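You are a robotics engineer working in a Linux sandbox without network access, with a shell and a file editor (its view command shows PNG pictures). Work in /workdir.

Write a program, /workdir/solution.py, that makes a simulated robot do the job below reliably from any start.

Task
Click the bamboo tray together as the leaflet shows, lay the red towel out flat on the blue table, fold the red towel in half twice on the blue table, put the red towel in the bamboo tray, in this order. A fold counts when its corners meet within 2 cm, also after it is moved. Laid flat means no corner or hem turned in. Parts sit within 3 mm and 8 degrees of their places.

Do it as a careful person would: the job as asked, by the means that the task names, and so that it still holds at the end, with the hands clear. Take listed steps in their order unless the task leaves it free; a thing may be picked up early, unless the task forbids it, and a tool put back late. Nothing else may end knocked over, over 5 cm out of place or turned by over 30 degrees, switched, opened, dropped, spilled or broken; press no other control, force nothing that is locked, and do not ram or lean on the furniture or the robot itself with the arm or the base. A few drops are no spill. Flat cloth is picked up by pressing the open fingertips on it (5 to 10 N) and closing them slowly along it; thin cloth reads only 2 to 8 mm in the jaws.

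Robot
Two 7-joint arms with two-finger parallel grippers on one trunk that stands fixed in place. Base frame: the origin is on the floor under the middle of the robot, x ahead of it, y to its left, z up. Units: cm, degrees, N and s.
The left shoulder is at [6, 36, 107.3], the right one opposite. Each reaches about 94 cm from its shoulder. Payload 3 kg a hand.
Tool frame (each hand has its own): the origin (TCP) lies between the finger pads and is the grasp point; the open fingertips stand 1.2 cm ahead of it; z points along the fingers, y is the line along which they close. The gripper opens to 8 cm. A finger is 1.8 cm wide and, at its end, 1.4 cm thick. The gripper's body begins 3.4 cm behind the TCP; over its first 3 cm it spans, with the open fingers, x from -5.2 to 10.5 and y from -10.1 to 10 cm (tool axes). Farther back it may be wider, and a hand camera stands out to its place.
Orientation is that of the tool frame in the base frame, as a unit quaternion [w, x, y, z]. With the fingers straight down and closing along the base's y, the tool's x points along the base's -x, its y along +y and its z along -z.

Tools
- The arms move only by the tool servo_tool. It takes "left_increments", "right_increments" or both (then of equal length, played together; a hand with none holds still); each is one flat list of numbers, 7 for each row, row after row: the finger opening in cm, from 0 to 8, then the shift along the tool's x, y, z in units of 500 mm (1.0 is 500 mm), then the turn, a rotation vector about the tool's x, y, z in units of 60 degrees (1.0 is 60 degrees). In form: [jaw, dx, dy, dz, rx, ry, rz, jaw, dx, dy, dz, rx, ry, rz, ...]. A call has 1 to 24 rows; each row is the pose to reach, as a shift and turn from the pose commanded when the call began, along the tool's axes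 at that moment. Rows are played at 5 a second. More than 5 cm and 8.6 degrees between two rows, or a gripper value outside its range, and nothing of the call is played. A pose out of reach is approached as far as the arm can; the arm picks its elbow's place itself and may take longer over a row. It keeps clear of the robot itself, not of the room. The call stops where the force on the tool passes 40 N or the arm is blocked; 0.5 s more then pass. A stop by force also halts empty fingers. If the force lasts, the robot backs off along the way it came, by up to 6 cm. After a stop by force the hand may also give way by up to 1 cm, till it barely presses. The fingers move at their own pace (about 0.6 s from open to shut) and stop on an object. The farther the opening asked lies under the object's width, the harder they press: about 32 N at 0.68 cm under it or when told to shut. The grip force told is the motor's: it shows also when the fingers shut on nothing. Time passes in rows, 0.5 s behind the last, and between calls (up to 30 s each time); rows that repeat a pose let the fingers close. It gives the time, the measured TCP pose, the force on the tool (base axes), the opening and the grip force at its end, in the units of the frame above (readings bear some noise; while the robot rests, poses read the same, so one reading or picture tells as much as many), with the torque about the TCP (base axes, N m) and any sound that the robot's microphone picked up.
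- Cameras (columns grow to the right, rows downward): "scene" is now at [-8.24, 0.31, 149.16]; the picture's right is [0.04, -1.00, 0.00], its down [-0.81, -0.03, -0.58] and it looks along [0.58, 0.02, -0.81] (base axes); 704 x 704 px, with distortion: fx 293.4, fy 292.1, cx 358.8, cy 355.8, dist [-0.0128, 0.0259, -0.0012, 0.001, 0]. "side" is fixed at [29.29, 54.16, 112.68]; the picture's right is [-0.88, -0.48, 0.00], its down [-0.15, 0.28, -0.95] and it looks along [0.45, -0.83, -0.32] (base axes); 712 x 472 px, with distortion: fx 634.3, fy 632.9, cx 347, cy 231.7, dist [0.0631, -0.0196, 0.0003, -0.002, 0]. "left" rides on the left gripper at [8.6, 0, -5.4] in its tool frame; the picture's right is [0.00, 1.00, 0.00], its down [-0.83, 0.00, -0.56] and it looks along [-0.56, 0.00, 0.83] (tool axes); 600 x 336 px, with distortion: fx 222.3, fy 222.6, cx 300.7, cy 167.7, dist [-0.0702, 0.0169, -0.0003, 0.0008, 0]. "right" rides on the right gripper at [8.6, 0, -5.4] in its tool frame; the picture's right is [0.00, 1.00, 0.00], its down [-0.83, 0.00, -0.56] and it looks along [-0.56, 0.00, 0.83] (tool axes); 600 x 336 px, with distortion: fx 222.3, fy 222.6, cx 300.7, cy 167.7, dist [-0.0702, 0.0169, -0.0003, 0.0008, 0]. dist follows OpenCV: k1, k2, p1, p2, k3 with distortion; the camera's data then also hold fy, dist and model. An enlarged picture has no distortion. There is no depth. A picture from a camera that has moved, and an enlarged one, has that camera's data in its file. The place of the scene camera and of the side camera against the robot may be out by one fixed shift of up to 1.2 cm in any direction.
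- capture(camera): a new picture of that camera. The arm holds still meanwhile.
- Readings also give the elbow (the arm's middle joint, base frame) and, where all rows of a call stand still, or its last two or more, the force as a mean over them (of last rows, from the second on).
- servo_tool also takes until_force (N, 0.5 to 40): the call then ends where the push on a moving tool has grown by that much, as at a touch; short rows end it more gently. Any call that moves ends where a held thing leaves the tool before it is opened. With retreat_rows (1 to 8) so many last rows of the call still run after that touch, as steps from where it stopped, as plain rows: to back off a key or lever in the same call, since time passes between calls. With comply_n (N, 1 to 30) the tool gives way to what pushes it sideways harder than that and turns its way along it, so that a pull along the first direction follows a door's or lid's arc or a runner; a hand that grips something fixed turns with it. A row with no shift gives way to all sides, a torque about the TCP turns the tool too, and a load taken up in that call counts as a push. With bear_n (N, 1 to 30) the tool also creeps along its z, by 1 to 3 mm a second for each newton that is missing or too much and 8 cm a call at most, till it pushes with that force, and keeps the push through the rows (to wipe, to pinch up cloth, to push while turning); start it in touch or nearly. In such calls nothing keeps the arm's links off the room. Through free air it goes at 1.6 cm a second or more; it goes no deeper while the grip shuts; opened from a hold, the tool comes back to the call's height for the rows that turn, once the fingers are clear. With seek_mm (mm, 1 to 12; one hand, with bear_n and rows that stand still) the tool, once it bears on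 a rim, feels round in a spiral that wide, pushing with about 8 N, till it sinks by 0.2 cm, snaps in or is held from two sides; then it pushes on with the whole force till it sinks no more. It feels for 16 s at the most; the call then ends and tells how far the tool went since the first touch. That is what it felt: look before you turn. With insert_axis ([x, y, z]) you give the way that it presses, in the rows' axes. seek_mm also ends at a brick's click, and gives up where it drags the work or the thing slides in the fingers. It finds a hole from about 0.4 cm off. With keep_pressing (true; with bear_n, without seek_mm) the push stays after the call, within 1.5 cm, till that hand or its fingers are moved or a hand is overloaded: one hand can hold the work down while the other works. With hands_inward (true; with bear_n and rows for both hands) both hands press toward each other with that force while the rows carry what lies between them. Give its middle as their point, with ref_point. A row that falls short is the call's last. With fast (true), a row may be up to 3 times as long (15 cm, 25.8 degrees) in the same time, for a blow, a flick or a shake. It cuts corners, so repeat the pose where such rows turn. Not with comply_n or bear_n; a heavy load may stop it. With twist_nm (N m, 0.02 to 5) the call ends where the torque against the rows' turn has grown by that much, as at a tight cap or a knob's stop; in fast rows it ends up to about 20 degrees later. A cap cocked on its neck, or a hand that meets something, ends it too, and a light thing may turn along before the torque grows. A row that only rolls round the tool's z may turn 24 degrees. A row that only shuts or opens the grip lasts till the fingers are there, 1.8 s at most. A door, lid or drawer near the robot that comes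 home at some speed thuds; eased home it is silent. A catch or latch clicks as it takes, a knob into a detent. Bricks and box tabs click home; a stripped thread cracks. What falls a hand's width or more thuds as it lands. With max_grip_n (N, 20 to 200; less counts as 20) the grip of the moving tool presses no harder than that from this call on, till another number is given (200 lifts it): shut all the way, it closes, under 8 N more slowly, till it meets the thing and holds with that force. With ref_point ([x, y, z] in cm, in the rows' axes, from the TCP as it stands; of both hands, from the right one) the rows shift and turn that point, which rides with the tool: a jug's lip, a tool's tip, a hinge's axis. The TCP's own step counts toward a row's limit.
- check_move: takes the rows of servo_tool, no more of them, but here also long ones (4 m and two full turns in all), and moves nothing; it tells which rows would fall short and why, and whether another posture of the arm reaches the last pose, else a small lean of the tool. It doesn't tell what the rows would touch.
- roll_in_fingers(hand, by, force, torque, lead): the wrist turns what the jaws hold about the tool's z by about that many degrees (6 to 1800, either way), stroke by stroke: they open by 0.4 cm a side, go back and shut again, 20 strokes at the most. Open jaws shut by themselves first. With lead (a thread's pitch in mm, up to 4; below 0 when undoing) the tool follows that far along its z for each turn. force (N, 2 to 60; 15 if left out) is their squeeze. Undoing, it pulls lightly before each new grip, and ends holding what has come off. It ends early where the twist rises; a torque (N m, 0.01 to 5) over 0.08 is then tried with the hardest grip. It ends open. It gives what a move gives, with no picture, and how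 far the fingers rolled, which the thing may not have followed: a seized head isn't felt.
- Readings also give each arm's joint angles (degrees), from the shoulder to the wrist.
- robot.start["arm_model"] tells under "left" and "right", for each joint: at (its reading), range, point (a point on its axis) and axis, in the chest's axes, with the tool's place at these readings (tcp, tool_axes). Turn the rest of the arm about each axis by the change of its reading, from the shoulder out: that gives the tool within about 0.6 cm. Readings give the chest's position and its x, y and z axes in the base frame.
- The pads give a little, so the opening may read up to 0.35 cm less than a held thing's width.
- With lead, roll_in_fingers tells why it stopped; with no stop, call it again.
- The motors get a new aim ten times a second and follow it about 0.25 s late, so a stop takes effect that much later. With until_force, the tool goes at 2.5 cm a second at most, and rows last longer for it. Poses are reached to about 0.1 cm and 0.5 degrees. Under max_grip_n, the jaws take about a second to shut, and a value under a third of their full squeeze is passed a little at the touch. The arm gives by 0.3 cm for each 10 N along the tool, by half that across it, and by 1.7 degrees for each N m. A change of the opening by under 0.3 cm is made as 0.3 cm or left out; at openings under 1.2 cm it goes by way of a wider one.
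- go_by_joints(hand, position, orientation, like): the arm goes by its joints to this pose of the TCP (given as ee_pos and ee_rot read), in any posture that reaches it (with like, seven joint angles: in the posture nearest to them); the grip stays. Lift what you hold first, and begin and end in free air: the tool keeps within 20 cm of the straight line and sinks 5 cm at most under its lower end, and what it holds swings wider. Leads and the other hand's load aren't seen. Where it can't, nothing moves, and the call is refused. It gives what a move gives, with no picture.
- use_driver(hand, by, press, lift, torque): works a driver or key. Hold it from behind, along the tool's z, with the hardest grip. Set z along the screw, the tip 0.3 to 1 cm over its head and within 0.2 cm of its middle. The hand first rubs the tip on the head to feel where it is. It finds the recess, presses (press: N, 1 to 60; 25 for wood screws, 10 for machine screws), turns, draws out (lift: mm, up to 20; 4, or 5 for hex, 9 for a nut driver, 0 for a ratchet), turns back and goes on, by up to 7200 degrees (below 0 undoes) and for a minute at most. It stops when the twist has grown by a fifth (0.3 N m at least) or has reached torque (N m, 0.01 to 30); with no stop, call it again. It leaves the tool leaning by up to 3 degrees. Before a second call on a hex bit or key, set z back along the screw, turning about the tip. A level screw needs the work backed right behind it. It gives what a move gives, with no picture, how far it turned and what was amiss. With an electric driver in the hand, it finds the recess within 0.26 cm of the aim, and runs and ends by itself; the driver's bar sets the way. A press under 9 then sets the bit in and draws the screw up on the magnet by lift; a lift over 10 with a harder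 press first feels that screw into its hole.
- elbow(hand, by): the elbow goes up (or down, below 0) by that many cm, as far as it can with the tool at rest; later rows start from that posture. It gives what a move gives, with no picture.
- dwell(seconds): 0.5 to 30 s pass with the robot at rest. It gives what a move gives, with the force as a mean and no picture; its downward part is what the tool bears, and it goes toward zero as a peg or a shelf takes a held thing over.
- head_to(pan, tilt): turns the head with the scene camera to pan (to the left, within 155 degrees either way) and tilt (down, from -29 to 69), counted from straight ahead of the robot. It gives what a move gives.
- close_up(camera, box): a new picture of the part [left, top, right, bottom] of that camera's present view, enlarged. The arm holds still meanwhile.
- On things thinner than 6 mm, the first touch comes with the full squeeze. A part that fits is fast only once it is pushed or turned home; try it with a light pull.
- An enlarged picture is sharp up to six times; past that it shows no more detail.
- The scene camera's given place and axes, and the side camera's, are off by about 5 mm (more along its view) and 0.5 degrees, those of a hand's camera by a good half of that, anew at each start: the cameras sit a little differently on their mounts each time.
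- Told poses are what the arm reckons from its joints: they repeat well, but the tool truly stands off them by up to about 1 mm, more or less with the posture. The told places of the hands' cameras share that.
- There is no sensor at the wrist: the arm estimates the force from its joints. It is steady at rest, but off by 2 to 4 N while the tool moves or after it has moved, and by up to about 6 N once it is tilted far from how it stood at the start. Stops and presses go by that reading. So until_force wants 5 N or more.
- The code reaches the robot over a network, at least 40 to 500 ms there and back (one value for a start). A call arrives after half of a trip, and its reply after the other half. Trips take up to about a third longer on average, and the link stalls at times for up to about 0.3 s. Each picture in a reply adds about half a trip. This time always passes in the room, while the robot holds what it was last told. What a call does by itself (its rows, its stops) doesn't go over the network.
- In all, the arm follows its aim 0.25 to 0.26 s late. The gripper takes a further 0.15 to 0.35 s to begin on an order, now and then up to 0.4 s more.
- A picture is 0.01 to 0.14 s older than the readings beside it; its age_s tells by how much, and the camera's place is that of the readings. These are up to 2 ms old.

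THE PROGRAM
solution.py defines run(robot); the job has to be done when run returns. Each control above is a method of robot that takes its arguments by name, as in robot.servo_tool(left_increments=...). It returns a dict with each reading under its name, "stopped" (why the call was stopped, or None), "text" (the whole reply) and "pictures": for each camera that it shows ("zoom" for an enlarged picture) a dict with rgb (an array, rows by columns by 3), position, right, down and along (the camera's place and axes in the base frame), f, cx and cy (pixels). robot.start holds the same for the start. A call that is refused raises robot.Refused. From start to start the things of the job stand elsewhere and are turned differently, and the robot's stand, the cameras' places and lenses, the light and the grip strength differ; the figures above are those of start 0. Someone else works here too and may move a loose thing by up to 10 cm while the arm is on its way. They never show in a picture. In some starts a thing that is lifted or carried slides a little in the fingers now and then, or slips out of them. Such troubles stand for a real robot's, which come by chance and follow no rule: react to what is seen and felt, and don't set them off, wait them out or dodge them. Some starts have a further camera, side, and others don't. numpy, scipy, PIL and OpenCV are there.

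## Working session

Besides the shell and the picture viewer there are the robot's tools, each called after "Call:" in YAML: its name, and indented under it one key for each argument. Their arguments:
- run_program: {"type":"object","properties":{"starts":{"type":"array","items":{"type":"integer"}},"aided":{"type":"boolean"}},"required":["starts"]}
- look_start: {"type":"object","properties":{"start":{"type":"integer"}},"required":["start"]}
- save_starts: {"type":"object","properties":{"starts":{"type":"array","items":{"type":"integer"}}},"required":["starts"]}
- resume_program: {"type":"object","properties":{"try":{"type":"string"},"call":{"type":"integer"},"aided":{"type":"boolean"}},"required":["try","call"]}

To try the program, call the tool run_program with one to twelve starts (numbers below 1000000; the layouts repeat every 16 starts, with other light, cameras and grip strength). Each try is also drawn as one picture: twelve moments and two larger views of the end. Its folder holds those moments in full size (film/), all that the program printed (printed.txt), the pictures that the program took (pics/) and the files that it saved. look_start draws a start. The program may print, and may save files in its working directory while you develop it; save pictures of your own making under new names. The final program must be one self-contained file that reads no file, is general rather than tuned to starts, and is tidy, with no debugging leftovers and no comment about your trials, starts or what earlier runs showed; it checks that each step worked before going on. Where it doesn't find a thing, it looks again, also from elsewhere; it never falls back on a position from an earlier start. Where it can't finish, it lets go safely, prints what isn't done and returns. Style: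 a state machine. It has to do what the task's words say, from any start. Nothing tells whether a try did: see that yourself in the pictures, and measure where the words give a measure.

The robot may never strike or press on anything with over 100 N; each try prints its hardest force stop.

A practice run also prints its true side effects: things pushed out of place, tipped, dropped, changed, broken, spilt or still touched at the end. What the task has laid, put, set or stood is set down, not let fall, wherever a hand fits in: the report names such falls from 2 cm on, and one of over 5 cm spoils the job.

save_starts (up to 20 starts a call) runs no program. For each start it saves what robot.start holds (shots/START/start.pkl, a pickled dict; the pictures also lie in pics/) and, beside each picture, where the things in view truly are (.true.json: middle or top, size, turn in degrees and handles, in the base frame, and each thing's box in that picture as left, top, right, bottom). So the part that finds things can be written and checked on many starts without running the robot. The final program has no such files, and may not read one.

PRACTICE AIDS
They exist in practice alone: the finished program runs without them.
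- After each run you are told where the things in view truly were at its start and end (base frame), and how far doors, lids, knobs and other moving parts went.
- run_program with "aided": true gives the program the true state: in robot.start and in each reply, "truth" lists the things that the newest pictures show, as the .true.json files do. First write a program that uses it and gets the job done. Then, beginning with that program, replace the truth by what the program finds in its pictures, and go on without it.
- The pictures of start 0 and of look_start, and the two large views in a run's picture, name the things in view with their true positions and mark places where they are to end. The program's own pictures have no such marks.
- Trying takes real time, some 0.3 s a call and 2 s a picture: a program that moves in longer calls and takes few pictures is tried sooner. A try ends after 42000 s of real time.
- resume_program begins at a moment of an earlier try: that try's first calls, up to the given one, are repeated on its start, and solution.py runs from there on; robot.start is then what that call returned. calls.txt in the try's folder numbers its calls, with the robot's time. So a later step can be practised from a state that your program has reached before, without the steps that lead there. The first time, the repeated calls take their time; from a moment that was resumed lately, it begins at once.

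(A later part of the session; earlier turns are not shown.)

```bash
cd /workdir && cat src/a_geo.py src/b_shapes.py src/e_arms.py
```

```text
"""Click the bamboo tray together, lay the towel flat, fold it twice and put it in the tray.

Lengths are in cm, angles in degrees; a pose is a 4 x 4 matrix in the base frame.
"""
import collections
import itertools
import re

import cv2
import numpy as np
from scipy.optimize import least_squares
from scipy.spatial.transform import Rotation

X, Y, Z = np.eye(3)
HANDS = ("left", "right")
SIDE = {"left": 1, "right": -1}
TOP = 74.0                      # height of the table top
TABLE_SIZE = (72.4, 130.4)       # its blue face
RIM = 2.5                       # height of the tray's rim
FLOOR = 0.6                     # height of its floor and of its slots' floors
TIP = 1.2                       # the fingertips stand this far ahead of the TCP


class Trouble(Exception):
    """A step did not work out."""


# ---------------------------------------------------------------- geometry

def unit(v):
    return np.asarray(v, float) / np.linalg.norm(v)


def shift(x=0.0, y=0.0, z=0.0):
    pose = np.eye(4)
    pose[:3, 3] = x, y, z
    return pose


def turn(axis, degrees):
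    pose = np.eye(4)
    pose[:3, :3] = Rotation.from_rotvec(unit(axis) * degrees, degrees=True).as_matrix()
    return pose


def motion(six):
    """The pose for a shift and a rotation vector."""
    pose = shift(*six[:3])
    pose[:3, :3] = Rotation.from_rotvec(np.radians(six[3:])).as_matrix()
    return pose


def difference(a, b):
    """Shift and rotation vector that lead from pose a to pose b, in the axes of a."""
    step = inverse(a) @ b
    return np.r_[step[:3, 3], Rotation.from_matrix(step[:3, :3]).as_rotvec(degrees=True)]


def apart(a, b):
    """Distance and angle between two poses."""
    return np.linalg.norm(difference(a, b).reshape(2, 3), axis=1)


def inverse(pose):
    return np.linalg.inv(pose)


def carry(pose, points):
    return np.asarray(points, float) @ pose[:3, :3].T + pose[:3, 3]


def spot(pose):
    return pose[:3, 3].copy()


def placed(pose, point):
    """The same orientation at another point."""
    return shift(*(np.asarray(point) - spot(pose))) @ pose


def bearing(v):
    return np.degrees(np.arctan2(v[1], v[0]))


def toward(degrees):
    return turn(Z, degrees)[:3, 0]


def wrap(degrees, middle=0.0, period=360.0):
    return (degrees - middle + period / 2) % period + middle - period / 2


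def grid(*axes):
    return np.stack(np.meshgrid(*axes, indexing="ij"), -1).reshape(-1, len(axes))


# ---------------------------------------------------------------- shapes

class Prism:
    """A convex ring of points, drawn out along a vector."""

    def __init__(self, ring, along):
        self.ring, self.along = np.array(ring, float), np.array(along, float)
        self.corners = np.r_[self.ring, self.ring + self.along]
        self.middle = self.corners.mean(0)
        sides = np.cross(np.roll(self.ring, -1, 0) - self.ring, self.along)
        sides *= np.sign(np.sum(sides * (self.ring - self.middle), 1))[:, None]
        self.normals = np.array([unit(n) for n in (*sides, -self.along, self.along)])
        self.offsets = np.sum(self.normals * [*self.ring, self.ring[0], self.ring[0] + self.along], 1)

    def edges(self):
        """Both ends of each edge and the normals of its two faces."""
        for k, a in enumerate(self.ring):
            b = self.ring[(k + 1) % len(self.ring)]
            yield a, b, self.normals[k], self.normals[-2]
            yield a + self.along, b + self.along, self.normals[k], self.normals[-1]
            yield b, b + self.along, self.normals[k], self.normals[(k + 1) % len(self.ring)]

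    def distance(self, points):
        return (points @ self.normals.T - self.offsets).max(-1)

    def hides(self, points, eye):
        depth = points @ self.normals.T - self.offsets + 0.01
        rate = (eye - points) @ self.normals.T
        with np.errstate(divide="ignore", invalid="ignore"):
            cross = -depth / rate
        enter = np.where(rate < 0, cross, 0).max(1)
        leave = np.where(rate >= 0, cross, 1).min(1)
        return enter < leave


def box(x, y, z):
    return Prism([(x[0], y[0], z[0]), (x[1], y[0], z[0]), (x[1], y[1], z[0]), (x[0], y[1], z[0])],
                 (0, 0, z[1] - z[0]))


def post(x, y, radius, z, sides=18):
    return Prism([(x, y, z[0]) + radius * toward(a) for a in range(0, 360, 360 // sides)], (0, 0, z[1] - z[0]))


class Shape:
    """A solid of prisms with points along its edges.

    marks are further outlines on its top; letters are points on its print and on the blank face below it.
    """

    def __init__(self, prisms, marks=(), letters=None, pitch=0.35):
        self.prisms, self.letters = prisms, letters
        edges = [edge for prism in prisms for edge in prism.edges()]
        edges += [(a, b, Z, Z) for mark in marks for a, b in zip(mark.ring, np.roll(mark.ring, -1, 0))]
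        samples = []
        for a, b, one, other in edges:
            count = max(1, round(np.linalg.norm(b - a) / pitch))
            samples += [(a + (b - a) * (k + 0.5) / count, unit(b - a), one, other) for k in range(count)]
        self.points, self.tangents, self.one, self.other = np.array(samples).transpose(1, 0, 2)
        bend = np.sum(self.one * self.other, 1)
        self.sharp = (bend < 0.5) | (bend > 0.9999)
        self.low, self.high = self.points.min(0), self.points.max(0)
        self.middle = (prisms[0].corners.min(0) + prisms[0].corners.max(0)) / 2
        self.core = np.concatenate([(self.points[mine][::3] + prism.middle) / 2 for prism in prisms
                                    for mine in [prism.distance(self.points) < 0.01]])

    def distance(self, points):
        return np.min([prism.distance(points) for prism in self.prisms], 0)

    def seen_from(self, eye):
        """Indices of the edge points that show, and their weights: outline counts more than creases."""
        one = np.sum((eye - self.points) * self.one, 1) > 0
        other = np.sum((eye - self.points) * self.other, 1) > 0
        weight = (one != other) + 0.4 * (one & other & self.sharp)
        shown = np.flatnonzero(weight)
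        for prism in self.prisms if len(self.prisms) > 1 else ():
            shown = shown[~prism.hides(self.points[shown], eye)]
        return shown, weight[shown]


def rounded_board(length, thickness, height, radius):
    arc = [(length / 2 - radius, height - radius) + radius * toward(a)[:2] for a in np.linspace(0, 90, 6)]
    half = [(length / 2, 0), *arc]
    ring = half + [(-x, z) for x, z in reversed(half)]
    return Prism([(x, -thickness / 2, z) for x, z in ring], (0, thickness, 0))


# Each thing has x along its length, z up as it is to stand, and its origin under its middle.
TABLE = Shape([box((0, TABLE_SIZE[0]), (-TABLE_SIZE[1] / 2, TABLE_SIZE[1] / 2), (-0.01, 0))], pitch=2)
TRAY_BODY = box((-16.4, 16.4), (-12.4, 12.4), (0, RIM))
TRAY_HOLLOWS = [box((-14.4, 14.4), (-11, 11), (RIM, 3)), box((14.75, 16.05), (-7.05, 7.05), (RIM, 3)),
                box((-16.05, -14.75), (-4.05, 4.05), (RIM, 3))]
TRAY = Shape([TRAY_BODY], TRAY_HOLLOWS, pitch=0.6)
TRAY_WITH_PINS = Shape([TRAY_BODY] + [post(x, y, 0.3, (RIM, RIM + 1), 8) for x in (6, -6) for y in (11.7, -11.7)],
                       TRAY_HOLLOWS)
TRAY_WALLS = Shape([box((x - 1, x + 1), (-12.4, 12.4), (0, RIM)) for x in (15.4, -15.4)]
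                   + [box((-16.4, 16.4), (y - 0.7, y + 0.7), (0, RIM + 1)) for y in (11.7, -11.7)], pitch=0.6)
BEHIND_LEAFLET = Shape([Prism([(0, -21, 0), (15.1, -21, 26.4), (20, -21, 26.4), (20, -21, 0)], 42 * Y)], pitch=1.0)
LEAFLET = Shape([Prism([(0, -21, 0.2), (15.1, -21, 26.4), (15.4, -21, 26.2), (0.3, -21, 0)], 42 * Y)], pitch=1.5)
SHAPES = {
    "board": Shape([rounded_board(14, 1.2, 5.2, 1.5)]),
    "block": Shape([box((-4, 4), (-0.6, 0.6), (0, 4.2))],
                   letters=[grid(np.linspace(-3, 3, 13), [0.6], z) for z in ((2.75, 3.35), (0.8, 1.6))]),
    "rail": Shape([box((-7.35, 7.35), (-0.7, 0.7), (2.5, 3.5)), post(-6, 0, 0.8, (0, 2.55)), post(6, 0, 0.8, (0, 2.55))]),
}


# ---------------------------------------------------------------- arms

def hand_at(point, heading, lean=0.0):
    """Fingers down, the camera on the side of the heading; with lean the wrist moves to that side."""
    return shift(*point) @ turn(Z, heading) @ turn(X, 180) @ turn(Y, -lean)


def raised(pose, height):
    return shift(0, 0, height) @ pose


def shoulder(hand):
    return np.array([6.0, 36.0 * SIDE[hand], 107.3])


def slant(pose):
    """The rotation vector that tips a tool from straight down to its direction."""
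    axis = np.cross(-Z, pose[:3, 2])
    return unit(axis + 1e-9 * X) * np.degrees(np.arccos(np.clip(-pose[2, 2], -1, 1)))


def winding(hand, pose):
    """How far the wrist is wound outward from the camera facing its shoulder; about -120 to 210 is in reach."""
    upright = motion(np.r_[0, 0, 0, -slant(pose)]) @ pose
    return wrap(-SIDE[hand] * (bearing(upright[:3, 0]) - bearing(shoulder(hand) - spot(pose))), 45)


def strain(hand, pose):
    """Zero for a pose that the arm reaches with ease, about 1 at its limits."""
    stretch = np.linalg.norm(carry(pose, -21 * Z) - shoulder(hand))
    return max(0, (stretch - 72) / 5) ** 2 + max(0, (abs(winding(hand, pose) - 45) - 120) / 35) ** 2


def fingers(opening):
    inner = opening / 2
    return [Prism([(-1.05, side * y, z) for y, z in ((inner, TIP), (inner + 1.4, TIP), (inner + 2.6, -3.4), (inner, -3.4))],
                  2.1 * X) for side in (1, -1)]


def hand_shape(opening):
    return Shape([box((-5.2, 5.2), (-10.1, 10.1), (-10, -3.4)), box((5, 10.5), (-2.5, 2.5), (-10, -3.4)),
                  box((-5.5, 5.5), (-5.5, 5.5), (-28, -10)), *fingers(opening)], pitch=0.8)


def gap(shape, pose, others):
    """The least distance from a shape to other things (shape, pose); below zero where they overlap."""
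    least = np.inf
    for other, other_pose in others:
        between = inverse(other_pose) @ pose
        least = min(least, other.distance(carry(between, shape.points)).min(),
                    shape.distance(carry(inverse(between), other.points)).min())
    return least


class Arms:
    """Moves the hands through poses of the base frame."""

    def __init__(self, robot):
        self.robot, self.reading = robot, robot.start
        self.jaw = dict.fromkeys(HANDS, 8.0)
        self.clicks = 0             # how often something was heard to click home

    def pose(self, hand):
        pose = shift(*self.reading[hand + "_ee_pos"])
        pose[:3, :3] = Rotation.from_quat(np.roll(self.reading[hand + "_ee_rot"], -1)).as_matrix()
        return pose

    def width(self, hand):
        return self.reading[hand + "_gripper_width"]

    def force(self, hand):
        return np.array(self.reading[hand + "_wrist_force"])

    def increments(self, plan):
        return {hand + "_increments": [float(value) for jaw, pose in rows
                                       for value in (jaw, *difference(self.pose(hand), pose) / np.repeat([50, 60], 3))]
                for hand, rows in plan.items()}

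    def play(self, plan, **options):
        """One call of rows (opening, pose) for each hand in the plan; tells whether it ran to its end."""
        self.reading = self.robot.servo_tool(**self.increments(plan), **options)
        self.jaw.update({hand: rows[-1][0] for hand, rows in plan.items()})
        self.clicks += bool(re.search("heard:.*(snap|click)", self.reading["text"]))
        note(self, plan, options)  #DEV
        return not self.reading["stopped"]

    def follow(self, paths, step=4.5, jaw=None, rest=0, **options):
        """Lead hands through their lists of poses, all together; tells whether they arrived."""
        self.jaw.update({hand: jaw for hand in paths if jaw is not None})
        limits = np.array([step, 20.0 if step > 5 else 8.0])
        if step > 5:
            options["fast"] = True
        waypoints = list(zip(*paths.values()))
        while waypoints:
            now, rows = [self.pose(hand) for hand in paths], []
            for goals in waypoints:
                count = max(1, *(int(np.ceil((apart(a, b) / limits).max() - 0.05)) for a, b in zip(now, goals)))
                rows += [[a @ motion(difference(a, b) * (k + 1) / count) for a, b in zip(now, goals)]
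                         for k in range(count)]
                now = goals
            rows += rows[-1:] * rest if len(rows) + rest <= 24 else []
            rows, waypoints = rows[:24], rows[24:]
            plan = {hand: [(self.jaw[hand], row[k]) for row in rows] for k, hand in enumerate(paths)}
            if not self.play(plan, **options):
                return False
            slack = [6, 20] if waypoints else [0.8, 3]
            if any(np.any(apart(self.pose(hand), plan[hand][-1][1]) > slack) for hand in paths):
                return False
        return True

    def move(self, hand, *poses, **options):
        return self.follow({hand: poses}, **options)

    def rise(self, hands, height, **options):
        return self.follow({hand: [raised(self.pose(hand), height)] for hand in hands}, **options)

    def grip(self, hands, opening, **options):
        self.play({hand: [(opening, self.pose(hand))] for hand in hands}, **options)

    def route(self, hand, goal, height):
        """Poses up to a height, across with the wrist unwinding the way it can, and down to the goal."""
        start = self.pose(hand)
        a, b = (np.r_[spot(pose)[:2], max(height, pose[2, 3]), slant(pose), winding(hand, pose)] for pose in (start, goal))
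        poses = []
        for share in np.linspace(0, 1, 4):
            state = a + (b - a) * share
            heading = bearing(shoulder(hand) - state[:3]) - SIDE[hand] * state[6]
            poses.append(motion(state[:6]) @ hand_at((0, 0, 0), heading))
        return poses + [goal]

    def travel(self, goals, height=TOP + 16, step=9.0, jaw=None):
        """Bring hands to poses in free air, changing an arm's posture if it falls short."""
        if not self.follow({hand: self.route(hand, goal, height) for hand, goal in goals.items()}, step, jaw, rest=1):
            if self.reading["stopped"]:
                raise Trouble("a hand was stopped on its way: " + self.reading["stopped"])
        for hand, goal in goals.items():
            if np.any(apart(self.pose(hand), goal) > [0.8, 3]) and not self.move(hand, goal):
                self.rise([hand], max(0, height + 6 - self.pose(hand)[2, 3]))
                self.repose(hand, raised(goal, max(0, height + 6 - goal[2, 3])))
                if not self.move(hand, goal):
                    raise Trouble(f"the {hand} hand does not reach its goal")

    def repose(self, hand, goal, like=None):
        """Go to a pose by the joints, which frees an arm from an awkward posture."""
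        w_last = Rotation.from_matrix(goal[:3, :3]).as_quat()
        try:
            self.reading = self.robot.go_by_joints(hand=hand, position=spot(goal).tolist(),
                                                   orientation=np.roll(w_last, 1).tolist(), **({"like": like} if like else {}))
            note(self, {}, "joints")  #DEV
        except self.robot.Refused as refusal:
            raise Trouble(f"the {hand} arm finds no posture: {refusal}")

    def park(self, hands=HANDS, jaw=None):
        """Take hands out to the sides, clear of the table and of the scene camera's view."""
        goals = {hand: hand_at((35, 50 * SIDE[hand], 108), 180) for hand in hands}
        goals = {hand: goal for hand, goal in goals.items() if np.any(apart(self.pose(hand), goal) > [1, 3])}
        if goals:
            self.travel(goals, TOP + 22, jaw=jaw)
        for hand, goal in goals.items():
            if np.abs(self.reading[hand + "_joint angles"])[[0, 2, 4]].max() > 100:
                self.repose(hand, goal, list(self.robot.start[hand + "_joint angles"]))
```

```bash
cd /workdir && cat src/c_view.py src/d_find.py src/f_eyes.py
```

```text
# ---------------------------------------------------------------- pictures

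def ramp(value, zero, one):
    return np.clip((value - zero) / (one - zero), 0, 1)


def blur(image, sigma):
    return cv2.GaussianBlur(image, (0, 0), sigma)


def disc(radius):
    return cv2.getStructuringElement(cv2.MORPH_ELLIPSE, (2 * int(radius) + 1,) * 2)


def sample(image, uv):
    """The image at the nearest pixels; zero outside it."""
    u, v = np.rint(uv[..., 0]).astype(int), np.rint(uv[..., 1]).astype(int)
    inside = (u >= 0) & (u < image.shape[1]) & (v >= 0) & (v < image.shape[0])
    return image[v * inside, u * inside] * inside


class View:
    """An undistorted picture with its camera's pose and its colours, relative to the table's."""

    def __init__(self, picture, error, tint=None):
        self.rgb = np.asarray(picture["rgb"], np.float32)
        self.f, self.centre = picture["f"], np.array([picture["cx"], picture["cy"]])
        self.told = shift(*picture["position"])
        self.told[:3, :3] = Rotation.from_matrix(
            np.transpose([picture["right"], picture["down"], picture["along"]])).as_matrix()
        self.camera = self.told @ motion(error)
        self.grains, self.strokes = {}, None
        logs = np.log(blur(self.rgb, 1.0) + 2)
        self.light = logs.mean(2)
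        chroma = logs[..., :2] - logs[..., 1:]
        self.tint = self.table_tint(chroma) if tint is None else tint
        self.red, self.yellow = (chroma - self.tint).astype(np.float32).transpose(2, 0, 1)

    def table_tint(self, chroma):
        """The table is the bluest of the large surfaces in front of the robot."""
        uv = self.project(grid(np.arange(45, 95, 0.7), np.arange(-60, 50, 0.7), [TOP]))
        found = np.stack([sample(blur(chroma[..., k], 2), uv) for k in (0, 1)], 1)
        found = found[found.any(1)]
        order = np.argsort(found.sum(1))
        return np.median(found[order[len(order) // 10:len(order) // 3]], 0)

    def project(self, points, camera=None):
        local = carry(inverse(self.camera if camera is None else camera), points)
        return local[..., :2] / np.maximum(local[..., 2:], 0.1) * self.f + self.centre

    def lift(self, uv, height):
        """Where the rays of these pixels meet the level plane at that height."""
        uv = np.asarray(uv, float)
        rays = np.concatenate([(uv - self.centre) / self.f, np.ones_like(uv[..., :1])], -1) @ self.camera[:3, :3].T
        return spot(self.camera) + rays * (height - self.camera[2, 3]) / np.minimum(rays[..., 2:], -0.02)

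    def scale(self, point):
        """Pixels for each cm at a point."""
        return self.f / np.linalg.norm(point - spot(self.camera))

    def colour(self, name, scale=8.0):
        """How well each pixel suits a material, from 0 to 1."""
        red, yellow = self.red, self.yellow
        if name == "table":
            return ramp(red + yellow, 0.34, 0.22)
        if name == "paper":
            return ramp(red + yellow, 0.15, 0.3)
        if name == "towel":
            return ramp(red - yellow, 0.35, 0.55)
        if name == "tray":
            return ramp(yellow, 0.2, 0.33) * ramp(red - yellow, 0.15, 0.0)
        if name == "board":
            return ramp(yellow, 0.1, 0.22) * ramp(red - yellow, -0.14, -0.04) * ramp(red - yellow, 0.5, 0.3)
        around = np.ones((int(5.5 * scale),) * 2, np.uint8)
        dark = cv2.morphologyEx(self.light, cv2.MORPH_BLACKHAT, around)
        if name == "rail":
            return ramp(dark, 0.35, 0.7) * ramp(red + yellow, 0.75, 0.5)
        return ramp(dark, 0.1, 0.35) * ramp(red + yellow, 0.22, 0.08)

    def grain(self, sigma):
        """Sharp edges (not soft shadows) as complex numbers of twice their angle, about 1 in size."""
        if not self.grains:
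            logs = np.log(self.rgb + 8)
            logs += 1.5 * (logs - logs.mean(2, keepdims=True))
            fine, soft = ((cv2.Sobel(image, -1, 1, 0) + 1j * cv2.Sobel(image, -1, 0, 1)) / 8
                          for image in (blur(logs, 1.0), blur(logs, 3.0)))
            size = np.sqrt((np.abs(fine) ** 2).mean(2))
            sharp = ramp(size - np.sqrt((np.abs(soft) ** 2).mean(2)) - np.median(size), 0, 0.015 + np.median(size))
            self.grains[0] = sharp * (fine ** 2).mean(2) / (size ** 2 + 1e-9)
        sigma = round(2 * sigma) / 2
        if sigma not in self.grains:
            field = self.grains[0]
            self.grains[sigma] = (blur(field.real, sigma) + 1j * blur(field.imag, sigma)) * np.hypot(1, sigma / 2)
        return self.grains[sigma]

    def lettering(self):
        """Thin strokes that are much lighter than their surroundings and not red."""
        if self.strokes is None:
            lighter = cv2.morphologyEx(self.light, cv2.MORPH_TOPHAT, disc(4))
            thin = ramp(lighter, 0.15, 0.35) * ramp(blur(self.red + self.yellow, 3), 0.45, 0.3)
            self.strokes = ramp(blur(thin, 2), 0.05, 0.35)
        return self.strokes

    def outline(self, shape, pose, camera=None, hidden_by=()):
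        """The visible edge points of a shape (in its own frame), their pixels, outward normals and weights."""
        camera = self.camera if camera is None else camera
        shown, weight = shape.seen_from(carry(inverse(pose), spot(camera)))
        points = shape.points[shown]
        world = carry(pose, points)
        uv = self.project(world, camera)
        ahead, out = (self.project(carry(pose, points + 0.01 * way[shown]), camera) - uv
                      for way in (shape.tangents, shape.one + shape.other))
        normals = ahead[:, ::-1] * [1, -1] / (np.linalg.norm(ahead, axis=1, keepdims=True) + 1e-9)
        normals[np.sum(normals * out, 1) < 0] *= -1
        keep = np.all((uv > 3) & (uv < np.array(self.rgb.shape[1::-1]) - 4), 1)
        for other, other_pose in hidden_by:
            for prism in other.prisms:
                keep &= ~prism.hides(carry(inverse(other_pose), world), carry(inverse(other_pose), spot(camera)))
        return points[keep], uv[keep], normals[keep], weight[keep]

    def edges_near(self, uv, normals, reach):
        """Offset along each normal to the likeliest edge within reach, and that edge's clearness (0 to 1)."""
        steps = np.arange(-np.ceil(reach) - 1.5, np.ceil(reach) + 1.6, 0.5)
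        line = uv[:, None] + normals[:, None] * steps[:, None]
        profile = 0
        for side in (-1.5, 0, 1.5):
            at = (line + side * normals[:, None, ::-1] * [1, -1]).astype(np.float32)
            profile = profile + cv2.remap(self.rgb, at, None, cv2.INTER_LINEAR, borderMode=cv2.BORDER_REPLICATE) / 3
        rise = profile[:, 3:] + profile[:, 2:-1] - profile[:, 1:-2] - profile[:, :-3]
        grey = rise.mean(2, keepdims=True)
        size = np.sqrt(grey[..., 0] ** 2 + 4 * ((rise - grey) ** 2).mean(2)) / (profile.mean((1, 2))[:, None] + 10)
        offsets = steps[2:-1] - 0.25
        before, here, after = size[:, :-2], size[:, 1:-1], size[:, 2:]
        merit = (here >= before) * (here > after) * here * np.exp(-0.7 * (offsets[1:-1] / reach) ** 2)
        best = np.arange(len(uv)), merit.argmax(1)
        fine = 0.25 * (after - before)[best] / np.maximum((2 * here - before - after)[best], 1e-9)
        return offsets[1:-1][best[1]] + np.clip(fine, -0.25, 0.25), ramp(here[best], 0.05, 0.25) * (merit[best] > 0)


def fit(model, spread, reaches=(6, 4, 2.5, 2)):
    """Adjust numbers, each with its prior spread, till outlines lie on the pictures' edges.

    model(numbers) lists (view, camera, shape, pose, hidden_by). Gives the numbers and, for each
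    item, the share of its outline that lies on an edge.
    """
    numbers = np.zeros(len(spread))
    for reach in (*reaches, None):
        marks = []
        for view, camera, shape, pose, hidden_by in model(numbers):
            points, uv, normals, weight = view.outline(shape, pose, camera, hidden_by)
            offset, clear = view.edges_near(uv, normals, reach or 2) if len(uv) else (weight, weight)
            marks.append((points, uv + normals * offset[:, None], normals, weight, offset, clear))
        if reach is None:
            return numbers, [np.sum(weight * clear * np.exp(-(offset / 1.5) ** 2)) / (weight.sum() + 3)
                             for *_, weight, offset, clear in marks]

        def misfit(trial):
            parts = [trial / spread]
            for (view, camera, _, pose, _), (points, goal, normals, weight, _, clear) in zip(model(trial), marks):
                miss = np.sum((view.project(carry(pose, points), camera) - goal) * normals, 1) / (0.3 * reach)
                parts.append(np.sign(miss) * np.sqrt(weight * clear * np.log1p(miss ** 2)))
            return np.concatenate(parts)

        numbers = least_squares(misfit, numbers, x_scale=spread, max_nfev=8).x


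def slid(pose, numbers):
    """A pose shifted on the table and turned about the vertical through it."""
    return placed(turn(Z, numbers[2]) @ pose, spot(pose) + [numbers[0], numbers[1], 0])


def settle(view, shape, pose, reach=0.5, hidden_by=()):
    """Fit a thing that rests on the table to one view."""
    wide = max(3.0, reach * view.scale(spot(pose)))
    numbers, _ = fit(lambda n: [(view, view.camera, shape, slid(pose, n), hidden_by)],
                              np.array([1.0, 1.0, 8.0]), (wide, (wide + 2) / 2, 2.5, 2))
    return slid(pose, numbers)


def likeness(view, shape, pose, shifts, grain, colour, band, hidden_by=()):
    """For each shift of the pose: edges along the outline, the colour within it, and none just outside."""
    points, _, normals, weight = view.outline(shape, pose, hidden_by=hidden_by)
    uv = view.project(carry(pose, points) + shifts[:, None])
    expected = weight * (normals[:, 0] - 1j * normals[:, 1]) ** 2 / (weight.sum() + 3)
    outer = weight == 1
    step = sample(colour, (uv - band * normals)[:, outer]) - sample(colour, (uv + band * normals)[:, outer])
    within = sample(colour, view.project(carry(pose, shape.core) + shifts[:, None]))
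    score = (sample(grain, uv) @ expected).real + 0.4 * step.sum(1) / (outer.sum() + 3) + 0.4 * within.mean(1)
    if shape.letters is not None:
        eye = unit(carry(inverse(pose), spot(view.camera)))
        text, blank = (sample(view.lettering(), view.project(carry(pose, strip * [1, np.sign(eye[1]), 1])
                                                             + shifts[:, None])).mean(1) for strip in shape.letters)
        score += 0.6 * ramp(abs(eye[1]), 0.1, 0.35) * (text - blank - 0.4)
    return score


def search(view, shape, poses, shifts, colour, step, count=4, hidden_by=(), free=1):
    """Try each pose at each shift (step apart) and fit the best few; gives the best pose and its score."""
    band = max(1.5, step * view.scale(spot(poses[0]) + shifts.mean(0)))
    grain, tried, fitted = view.grain(band / 2) * free, [], []
    for pose in poses:
        middle = shift(*shifts.mean(0)) @ pose
        score = likeness(view, shape, middle, shifts - shifts.mean(0), grain, colour, band, hidden_by)
        tried.append((score.max(), shift(*shifts[score.argmax()]) @ pose))
    starts = []
    for _, pose in sorted(tried, key=lambda item: -item[0]):
        if len(starts) < count and all(np.any(apart(pose, other) > [2 * step, 12]) for other in starts):
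            starts.append(pose)
            pose = settle(view, shape, pose, step, hidden_by)
            score = likeness(view, shape, pose, np.zeros((1, 3)), view.grain(1) * free, colour, 3, hidden_by)
            fitted.append((pose, score[0]))
    return max(fitted, key=lambda item: item[1])


# ---------------------------------------------------------------- finding things

def cells(x, y, step, height=0.0):
    return grid(np.arange(*x, step), np.arange(*y, step), [height])


def on_table(table, points, margin=0.0):
    local = carry(inverse(table), points)
    return (np.abs(local[..., 0] - TABLE_SIZE[0] / 2) < TABLE_SIZE[0] / 2 - margin) & (
        np.abs(local[..., 1]) < TABLE_SIZE[1] / 2 - margin)


def patches(view, wanted, height, step, join=1):
    """Connected patches of a mask on the level plane at a height, as points, largest first."""
    xs, ys = np.arange(15, 120, step), np.arange(-90, 90, step)
    points = grid(xs, ys, [height]).reshape(len(xs), len(ys), 3)
    mask = wanted(points, view.project(points)).astype(np.uint8)
    count, labels = cv2.connectedComponents(cv2.morphologyEx(mask, cv2.MORPH_CLOSE, disc(join)))
    return sorted((points[labels == k] for k in range(1, count)), key=len, reverse=True)


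def find_table(view):
    """The table's pose: its origin is the middle of its front edge."""
    return search(view, TABLE, [shift(0, 0, TOP)], cells((20, 60), (-35, 35), 0.7), view.colour("table"), 0.7)


def find_leaflet(view, table):
    poses = [table @ turn(Z, yaw) for yaw in np.arange(-24, 25, 3.0)]
    return search(view, LEAFLET, poses, cells((28, 62), (-42, 42), 1.0), view.colour("paper"), 1.0)


def find_tray(view, table):
    colour = view.colour("tray")
    found = patches(view, lambda p, uv: (sample(colour, uv) > 0.5) & on_table(table, p, 2.5), TOP + RIM / 2, 0.5)
    if not found:
        return None, 0.0
    (x, y), _, yaw = cv2.minAreaRect(found[0][:, :2].astype(np.float32))
    poses = [shift(x, y, TOP) @ turn(Z, yaw + quarter + extra) for quarter in range(0, 360, 90) for extra in (-3, 0, 3)]
    return search(view, TRAY, poses, cells((-4, 4.1), (-4, 4.1), 0.5), colour, 0.5, count=2)


def resting(kind, lying, yaw, floor=TOP):
    """The pose of a part whose middle is over the base origin, standing or lying on its side."""
    shape = SHAPES[kind]
    height = shape.high[1] if lying else shape.middle[2]
    return shift(0, 0, floor + height) @ turn(Z, yaw) @ turn(X, (94 if kind == "rail" else 90) * lying) @ shift(*-shape.middle)


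def middle_of(kind, pose):
    return carry(pose, SHAPES[kind].middle)


def is_lying(pose):
    return pose[2, 2] < 0.7


def covered(view, things, margin):
    """A mask of the pixels that known things (shape, pose) take up, with a margin in pixels."""
    mask = np.zeros(view.light.shape, np.uint8)
    for shape, pose in things:
        for prism in shape.prisms:
            corners = view.project(carry(pose, prism.corners))
            cv2.fillConvexPoly(mask, cv2.convexHull(np.rint(np.clip(corners, -9999, 9999)).astype(np.int32)), 1)
    return cv2.dilate(mask, disc(margin)) > 0


def towel_mask(view, scale):
    """The red of the towel and the cream lines in it, but not dark things that lie on it."""
    red = cv2.morphologyEx((view.colour("towel") > 0.5).astype(np.uint8), cv2.MORPH_OPEN, disc(1))
    around = blur(view.light * red, 2 * scale) / (blur(red.astype(np.float32), 2 * scale) + 1e-6)
    lines = (view.light > around + 0.1) | (view.colour("towel") > 0.2)
    return (cv2.morphologyEx(red, cv2.MORPH_CLOSE, disc(1.2 * scale)) > 0) & lines


def in_tray(tray, points, margin=0.0):
    local = carry(inverse(tray), points)
    return (np.abs(local[..., 0]) < 14.4 - margin) & (np.abs(local[..., 1]) < 11 - margin)


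def part_colour(view, kind, point, floor):
    """Where a view has the colour of a part; in the tray, that is whatever differs from the bamboo."""
    if floor < TOP + FLOOR / 2:
        return view.colour(kind, view.scale(point))
    around = view.project(point + cells((-8, 8), (-8, 8), 0.5))
    red, light = (image - np.median(sample(image, around)) for image in (view.red, view.light))
    return ramp(2 * np.abs(red) + np.maximum(-light, 0), 0.2, 0.4)


def find_part(view, kind, middle, floor, region, others):
    """The likeliest pose of a kind of part in a region of a floor, and its score; others are known things."""
    scale = view.scale(middle)
    unexplained = ~covered(view, others, 3)
    free = unexplained & ~towel_mask(view, scale)
    colour = part_colour(view, kind, middle, floor) * free
    edges = blur(np.abs(view.grain(1)) * free, 0.6 * scale)
    hint = (blur(colour, 1) > 0.5) & (edges > 0.06)
    if kind == "block":
        hint |= (edges > 0.15) & free & (view.colour("table") > 0.5)
    found = [(None, 0.0)]
    for lying in (False, True):
        poses = [resting(kind, lying, yaw, floor) for yaw in range(0, 360 if lying else 180, 5)]
        for patch in patches(view, lambda points, uv: sample(hint, uv) & region(points),
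                             middle_of(kind, poses[0])[2], 0.45, 3)[:5]:
            if len(patch) > 15:
                found.append(search(view, SHAPES[kind], poses, patch * [1, 1, 0], colour, 0.45, 3, (), unexplained))
    return max(found, key=lambda item: item[1])


# ---------------------------------------------------------------- cameras

class Eyes:
    """Takes pictures and keeps what is learnt about each camera: its mounting error and the table's tint."""

    def __init__(self, robot, arms):
        self.robot, self.arms = robot, arms
        self.error = {camera: np.zeros(6) for camera in ("scene", *HANDS)}
        self.tint, self.full = {}, dict(robot.start["pictures"])

    def aim_head(self, pan, tilt):
        self.robot.head_to(pan=pan, tilt=tilt)
        self.full["scene"] = self.robot.capture(camera="scene")["pictures"]["scene"]

    def take(self, camera, corners=None):
        height, width = self.full[camera]["rgb"].shape[:2]
        corners = np.clip([0, 0, width, height] if corners is None else corners, 0, [width, height] * 2)
        reply = self.robot.close_up(camera=camera, box=[int(value) for value in corners])
        view = View(reply["pictures"]["zoom"], self.error[camera], self.tint.get(camera))
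        self.tint[camera] = view.tint
        keep(self, camera, view, reply)  #DEV
        return view

    def scene(self, x, y):
        """The scene camera's view of a stretch of the table."""
        uv = View(self.full["scene"], self.error["scene"], np.zeros(2)).project(grid(x, y, (TOP, TOP + 6)))
        return self.take("scene", np.r_[uv.min(0), uv.max(0)])

    def hand(self, hand):
        self.arms.reading = self.robot.dwell(seconds=0.5)
        return self.take(hand, (70, 0, 530, 258))


def looking_at(point, distance, heading, lean):
    """The pose of a hand whose camera has a point in the middle of its picture."""
    pose = hand_at((0, 0, 0), heading, lean)
    return placed(pose, np.asarray(point) - carry(pose, np.array([8.6, 0, -5.4]) + distance * np.array([-0.37, 0, 0.93])))
```

```bash
cd /workdir && cat src/g_place.py src/i_towel.py src/z_job.py dev/devtools.py
```

```text
# ---------------------------------------------------------------- the workplace

# The leaflet's steps: the part and where it sits in the tray's frame.
SITES = [("board", shift(15.4, 0, FLOOR) @ turn(Z, 90)),
         ("block", shift(-15.4, 0, FLOOR) @ turn(Z, 90)),
         ("rail", shift(0, 11.7, RIM)),
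         ("rail", shift(0, -11.7, RIM))]
SURE = 1.0                      # score of a thing that is seen well
HALF_TURN = turn(Z, 180)


class Workplace:
    """What is known of the table and the things on it, and the states that find them."""

    def __init__(self, robot):
        self.arms = Arms(robot)
        self.eyes = Eyes(robot, self.arms)
        self.table = self.leaflet = self.tray = None
        self.seated = []            # indices of the sites that are done
        self.loose = []             # (kind, pose) of the parts on the table, the next one first
        self.held = None            # pose of the held part in the frame of the right tool

    @property
    def front(self):
        return self.table[0, 3]

    def seated_parts(self):
        return [(SHAPES[SITES[k][0]], self.tray @ SITES[k][1]) for k in self.seated]

    def surroundings(self, loose):
        return [(BEHIND_LEAFLET, self.leaflet)] + [(SHAPES[kind], pose) for kind, pose in loose]

    def own_hand(self):
        return Shape(fingers(self.arms.width("right")), pitch=2), self.arms.pose("right")

    def look_round(self):
        """Find the table, the leaflet and the tray with the scene camera."""
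        self.arms.park(jaw=8.0)
        for pan, tilt in ((0, 42), (-12, 46), (8, 38)):
            self.eyes.aim_head(pan, tilt)
            view = self.eyes.scene((26, 118), (-84, 74))
            self.table, table_score = find_table(view)
            self.leaflet, _ = find_leaflet(view, self.table)
            self.tray, tray_score = find_tray(view, self.table)
            log("table", table_score, spot(self.table), "tray", tray_score)  #DEV
            if table_score > 0.5 and tray_score > SURE:
                return self.calibrate
        raise Trouble("the table and the tray are not in sight")

    def tray_in(self, view, hidden_by=()):
        """The tray's pose in a view, near its last one or as far off as someone may have moved it."""
        found = [search(view, TRAY, [self.tray @ turn(Z, yaw) for yaw in np.linspace(-1.5 * reach, 1.5 * reach, count)],
                        cells((-reach, reach + 0.1), (-reach, reach + 0.1), step), view.colour("tray"), step, 1, hidden_by)
                 for reach, count, step in ((2, 5, 0.25), (12, 13, 0.6))]
        pose, score = max(found, key=lambda item: item[1])
        log("  tray in view", view.n, score, difference(self.tray, pose)[[0, 1, 5]], versus(view, "tray", pose))  #DEV
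        if score < SURE:
            raise Trouble("the tray is not where it was")
        return pose

    def follow_tray(self):
        """Check with the scene camera whether the tray still stands where it did."""
        x, y, _ = spot(self.tray)
        pose = self.tray_in(self.eyes.scene((x - 30, x + 30), (y - 30, y + 30)), self.seated_parts())
        if np.any(apart(pose, self.tray) > [0.8, 2]):
            self.tray = pose

    def calibrate(self):
        """Learn the mounting errors of the right hand's camera and the scene camera from the tray."""
        views, middle = [], np.minimum(spot(self.tray), [66, 99, 99])
        for distance, heading, lean, aside in ((40, 180, -10, (0, 4)), (28, 100, -15, (0, 0)),
                                               (28, 260, 10, (0, 0)), (20, 320, 0, (-8, 0))):
            self.arms.travel({"right": looking_at(middle + [*aside, RIM], distance, heading, lean)})
            views.append((self.eyes.hand("right"), [self.own_hand()]))
        self.tray = self.tray_in(*views[0])
        numbers, shares = fit(lambda n: [(view, view.told @ motion(n[:6]), TRAY, slid(self.tray, n[6:]), hidden)
                                         for view, hidden in views],
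                              np.array([0.3, 0.3, 0.5, 0.35, 0.35, 0.35, 1, 1, 2]), (16, 10, 6, 4, 2.5, 1.5))
        log("calibrated", numbers[:6], np.array(shares), versus(views[0][0], "tray", slid(self.tray, numbers[6:])))  #DEV
        if min(shares) < 0.5:
            return self.look_round
        self.eyes.error["right"], self.tray = numbers[:6], slid(self.tray, numbers[6:])
        self.arms.park(["right"])
        view = self.eyes.scene((26, 118), (-84, 74))
        numbers, shares = fit(lambda n: [(view, view.told @ motion(n[:6]), shape, pose, ()) for shape, pose in
                                         ((TRAY, self.tray), (TABLE, slid(self.table, n[6:])))],
                              np.array([0.9, 0.9, 0.9, 0.5, 0.5, 0.5, 2, 2, 0.2]), (9, 6, 4, 2.5, 1.5))
        log("scene", numbers[:6], np.array(shares), spot(slid(self.table, numbers[6:])))  #DEV
        if shares[0] < 0.5:
            return self.look_round
        self.eyes.error["scene"], self.table = numbers[:6], slid(self.table, numbers[6:])
        view.camera = view.told @ motion(numbers[:6])
        self.leaflet, _ = find_leaflet(view, self.table)
        self.calibrated = True
        return self.carry_on

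    def way_is_clear(self, goal):
        way = np.r_[spot(goal)[:2] - spot(self.tray)[:2], wrap(bearing(goal[:3, 0]) - bearing(self.tray[:3, 0]))]
        others = self.surroundings(self.loose)
        least = min(1.5, gap(TRAY, self.tray, others) - 0.1)
        return all(gap(TRAY, slid(self.tray, way * share), others) > least for share in np.linspace(0.1, 1, 10))

    def slide_tray(self, goal):
        """Take the tray by a side (its rail, once that is on) and slide it to a pose."""
        arms = self.arms
        grips = [shift(*spot(SITES[k][1])) @ hand_at((0, 0, 3.0 if k in self.seated else -0.2), heading)
                 for k in (2, 3) for heading in (0, 180)]
        swing = wrap(bearing(goal[:3, 0]) - bearing(self.tray[:3, 0]))
        others = self.surroundings(self.loose)

        def cost(grip):
            wound = abs(winding("right", goal @ grip) - winding("right", self.tray @ grip) - swing) > 120
            return 9 * wound + sum(strain("right", tray @ grip) + max(0, 1 - gap(hand_shape(4), tray @ grip, others))
                                   for tray in (self.tray, goal))

        grip = min(grips, key=cost)
        arms.travel({"right": raised(self.tray @ grip, 14)}, jaw=4.5)
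        self.tray = self.tray_in(self.eyes.hand("right"), [self.own_hand(), *self.seated_parts()])
        arms.move("right", raised(self.tray @ grip, 3))
        if not arms.move("right", self.tray @ grip, step=1.5, until_force=10):
            raise Trouble("the hand does not get down to the tray")
        arms.grip(["right"], 0)
        if abs(arms.width("right") - 1.4) > 0.35:
            raise Trouble("the tray is not in the fingers")
        way = np.r_[spot(goal)[:2] - spot(self.tray)[:2], wrap(bearing(goal[:3, 0]) - bearing(self.tray[:3, 0]))]
        arms.move("right", *(slid(self.tray, way * share) @ grip for share in np.linspace(0.1, 1, 10)), step=2)
        self.tray = slid(self.tray, way)
        arms.grip(["right"], 4.5)
        arms.rise(["right"], 14)
        self.tray = self.tray_in(self.eyes.hand("right"), [self.own_hand(), *self.seated_parts()])


# ---------------------------------------------------------------- the towel

PINCH_HEIGHT = TOP + 1.9        # of the TCP, just before the fingertips meet flat cloth


class Laundry(Workplace):
    """The states that lay the towel flat, fold it and put it in the tray."""

    def pinch(self, goals):
        """Press open fingertips on the cloth and shut them; tells whether every hand has cloth."""
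        arms = self.arms
        arms.travel({hand: raised(goal, 6) for hand, goal in goals.items()}, jaw=4.5)
        waiting = dict(goals)
        for _ in range(3):
            arms.follow({hand: [goal] for hand, goal in waiting.items()}, step=3)
            arms.play({hand: [(opening, arms.pose(hand)) for opening in (4.5, 4.5, 4.5, 2.5, 0)] for hand in waiting},
                      bear_n=8)
            log("  pinch", [(h, spot(arms.pose(h)), arms.width(h)) for h in waiting])  #DEV
            waiting = {hand: goal for hand, goal in waiting.items() if arms.width(hand) < 0.1}
            if not waiting:
                return True
            arms.follow({hand: [raised(goal, 2)] * 5 for hand, goal in waiting.items()}, jaw=4.5)
        return False

    def let_go(self, hands, way):
        """Open a little and stroke the pinched ridge out along the way the cloth was drawn."""
        self.arms.grip(hands, 1.6)
        self.arms.follow({hand: [shift(*(4 * way + 0.5 * Z)) @ self.arms.pose(hand)] for hand in hands}, step=1.5)
        self.arms.rise(hands, 12)

    def draw_towel_aside(self):
        """Draw the towel to the left by its left edge, to bare what lies under it."""
        arms = self.arms
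        arms.park()
        view = self.eyes.scene((self.front - 4, self.front + 60), (-25, 75))
        log("  towel", true_towel(view))  #DEV
        mask = towel_mask(view, view.scale(spot(self.table) + 30 * X))
        cloth = patches(view, lambda points, uv: sample(mask, uv) & on_table(self.table, points, 1), TOP, 0.5)
        if not cloth:
            raise Trouble(f"neither the {self.kind} nor the towel is in sight")
        strip = cloth[0][np.abs(cloth[0][:, 0] - np.median(cloth[0][:, 0])) < 3]
        if strip[:, 1].min() > self.table[1, 3] + 20 or strip[:, 1].max() > self.table[1, 3] + 62:
            raise Trouble(f"the {self.kind} is not in sight")
        goal = hand_at((strip[:, 0].mean(), strip[:, 1].max() - 3.5, PINCH_HEIGHT), 180)
        if not self.pinch({"left": goal}):
            raise Trouble("the towel does not come up in the fingers")
        arms.move("left", raised(goal, 0.6), shift(0, 11, 0.6) @ goal, shift(0, 12, 0) @ goal, step=2.5)
        self.let_go(["left"], Y)
        arms.park()
        log("  towel", true_towel(self.eyes.scene((self.front - 4, self.front + 60), (-25, 75))))  #DEV
        return self.find_parts


# ---------------------------------------------------------------- the job

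class Job(Assembly, Laundry):
    """The state machine: each state is a method that gives the next state, or None at the end."""

    calibrated = False

    def carry_on(self):
        """Go on with the first step that is not done yet."""
        if not self.calibrated:
            return self.look_round
        if len(self.seated) < len(SITES):
            return self.find_parts
        return None

    def recover(self):
        """Put down what the hands hold and take them out of the way."""
        self.put_part_down()
        self.arms.park(jaw=8.0)
        return self.carry_on

    def work(self):
        state, visits = self.carry_on, collections.Counter()
        while state:
            key = state.__name__, len(self.seated)
            visits[key] += 1
            if state != self.carry_on: log("==", *key)  #DEV
            if visits[key] > LIMIT:
                break
            try:
                state = state()
            except (Trouble, self.arms.robot.Refused) as trouble:
                print(f"{state.__name__}: {trouble}")
                log("TROUBLE", trouble)  #DEV
                state = self.recover


LIMIT = 5


def run(robot):
    Job(robot).work()
import builtins, pickle, os, traceback
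np.set_printoptions(precision=2,suppress=True,linewidth=220)
LOGT=[0]
def log(*a):
    with open('log.txt','a') as f: builtins.print('%6.1f'%LOGT[0],*['%.2f'%x if isinstance(x,(float,np.floating)) else x for x in a],file=f)
def extra(r): return [l[:110] for l in r['text'].split('\n') if l and not l.startswith(('stops so far','left_','right_','t:','chest','head','left j','right j','truth'))]
def note(arms,plan,options):
    r=arms.reading; LOGT[0]=r['t']; e=extra(r)
    bad=[(h,apart(arms.pose(h),rows[-1][1])) for h,rows in plan.items() if np.any(apart(arms.pose(h),rows[-1][1])>[.8,3])]
    expected=isinstance(options,dict) and ('until_force' in options or 'seek_mm' in options or 'bear_n' in options)
    if expected: e=[l for l in e if 'heard' in l or 'short' in l or 'left the' in l]; bad=[]
    if e or bad or options=='joints':
        log('     !',options,e,bad,[(h,r[h+'_ee_pos'],np.round(r[h+'_joint angles']).astype(int).tolist()) for h in (plan or HANDS)] if bad or options=='joints' else '')
TRUTH={}; NPIC=[0]
def keep(eyes,camera,view,r):
    LOGT[0]=eyes.arms.reading['t']; NPIC[0]+=1
    z=dict(r['pictures']['zoom']); z['rgb']=cv2.imencode('.jpg',z['rgb'],[1,95])[1]
    view.n=NPIC[0]; view.truth=r.get('truth',[])
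    with open('views.pkl','ab') as f: pickle.dump(dict(n=NPIC[0],t=LOGT[0],camera=camera,pic=z,error=eyes.error[camera],tint=view.tint,truth=view.truth,pose={h:eyes.arms.pose(h) for h in HANDS},width={h:eyes.arms.width(h) for h in HANDS}),f)
DEVNAMES={'board':'back board','block':'name block','rail':'black side rail','tray':'bamboo tray'}
def versus(view,kind,pose):
    sh=TRAY if kind=='tray' else SHAPES[kind]; c=carry(pose,(sh.low+sh.high)/2+[0,0,.38*(kind=='tray')])
    ts=[t for t in view.truth if t['name']==DEVNAMES[kind] and 'centre' in t]
    if not ts: return ''
    t=min(ts,key=lambda t:np.linalg.norm(t['centre']-c))
    return 'err %s yaw %.1f tilt %s/%.1f'%(pose[:3,:3].T@(c-t['centre']),wrap(bearing(pose[:,0])-t['yaw']-90*(kind in('rail','tray')),0,180),t['tilt'],np.degrees(np.arccos(np.clip(pose[2,2],-1,1))))
def true_towel(view):
    for t in view.truth:
        if t['name']=='red towel': return np.array(t['own_corners']),t['top_z'],t['lies_open']
```

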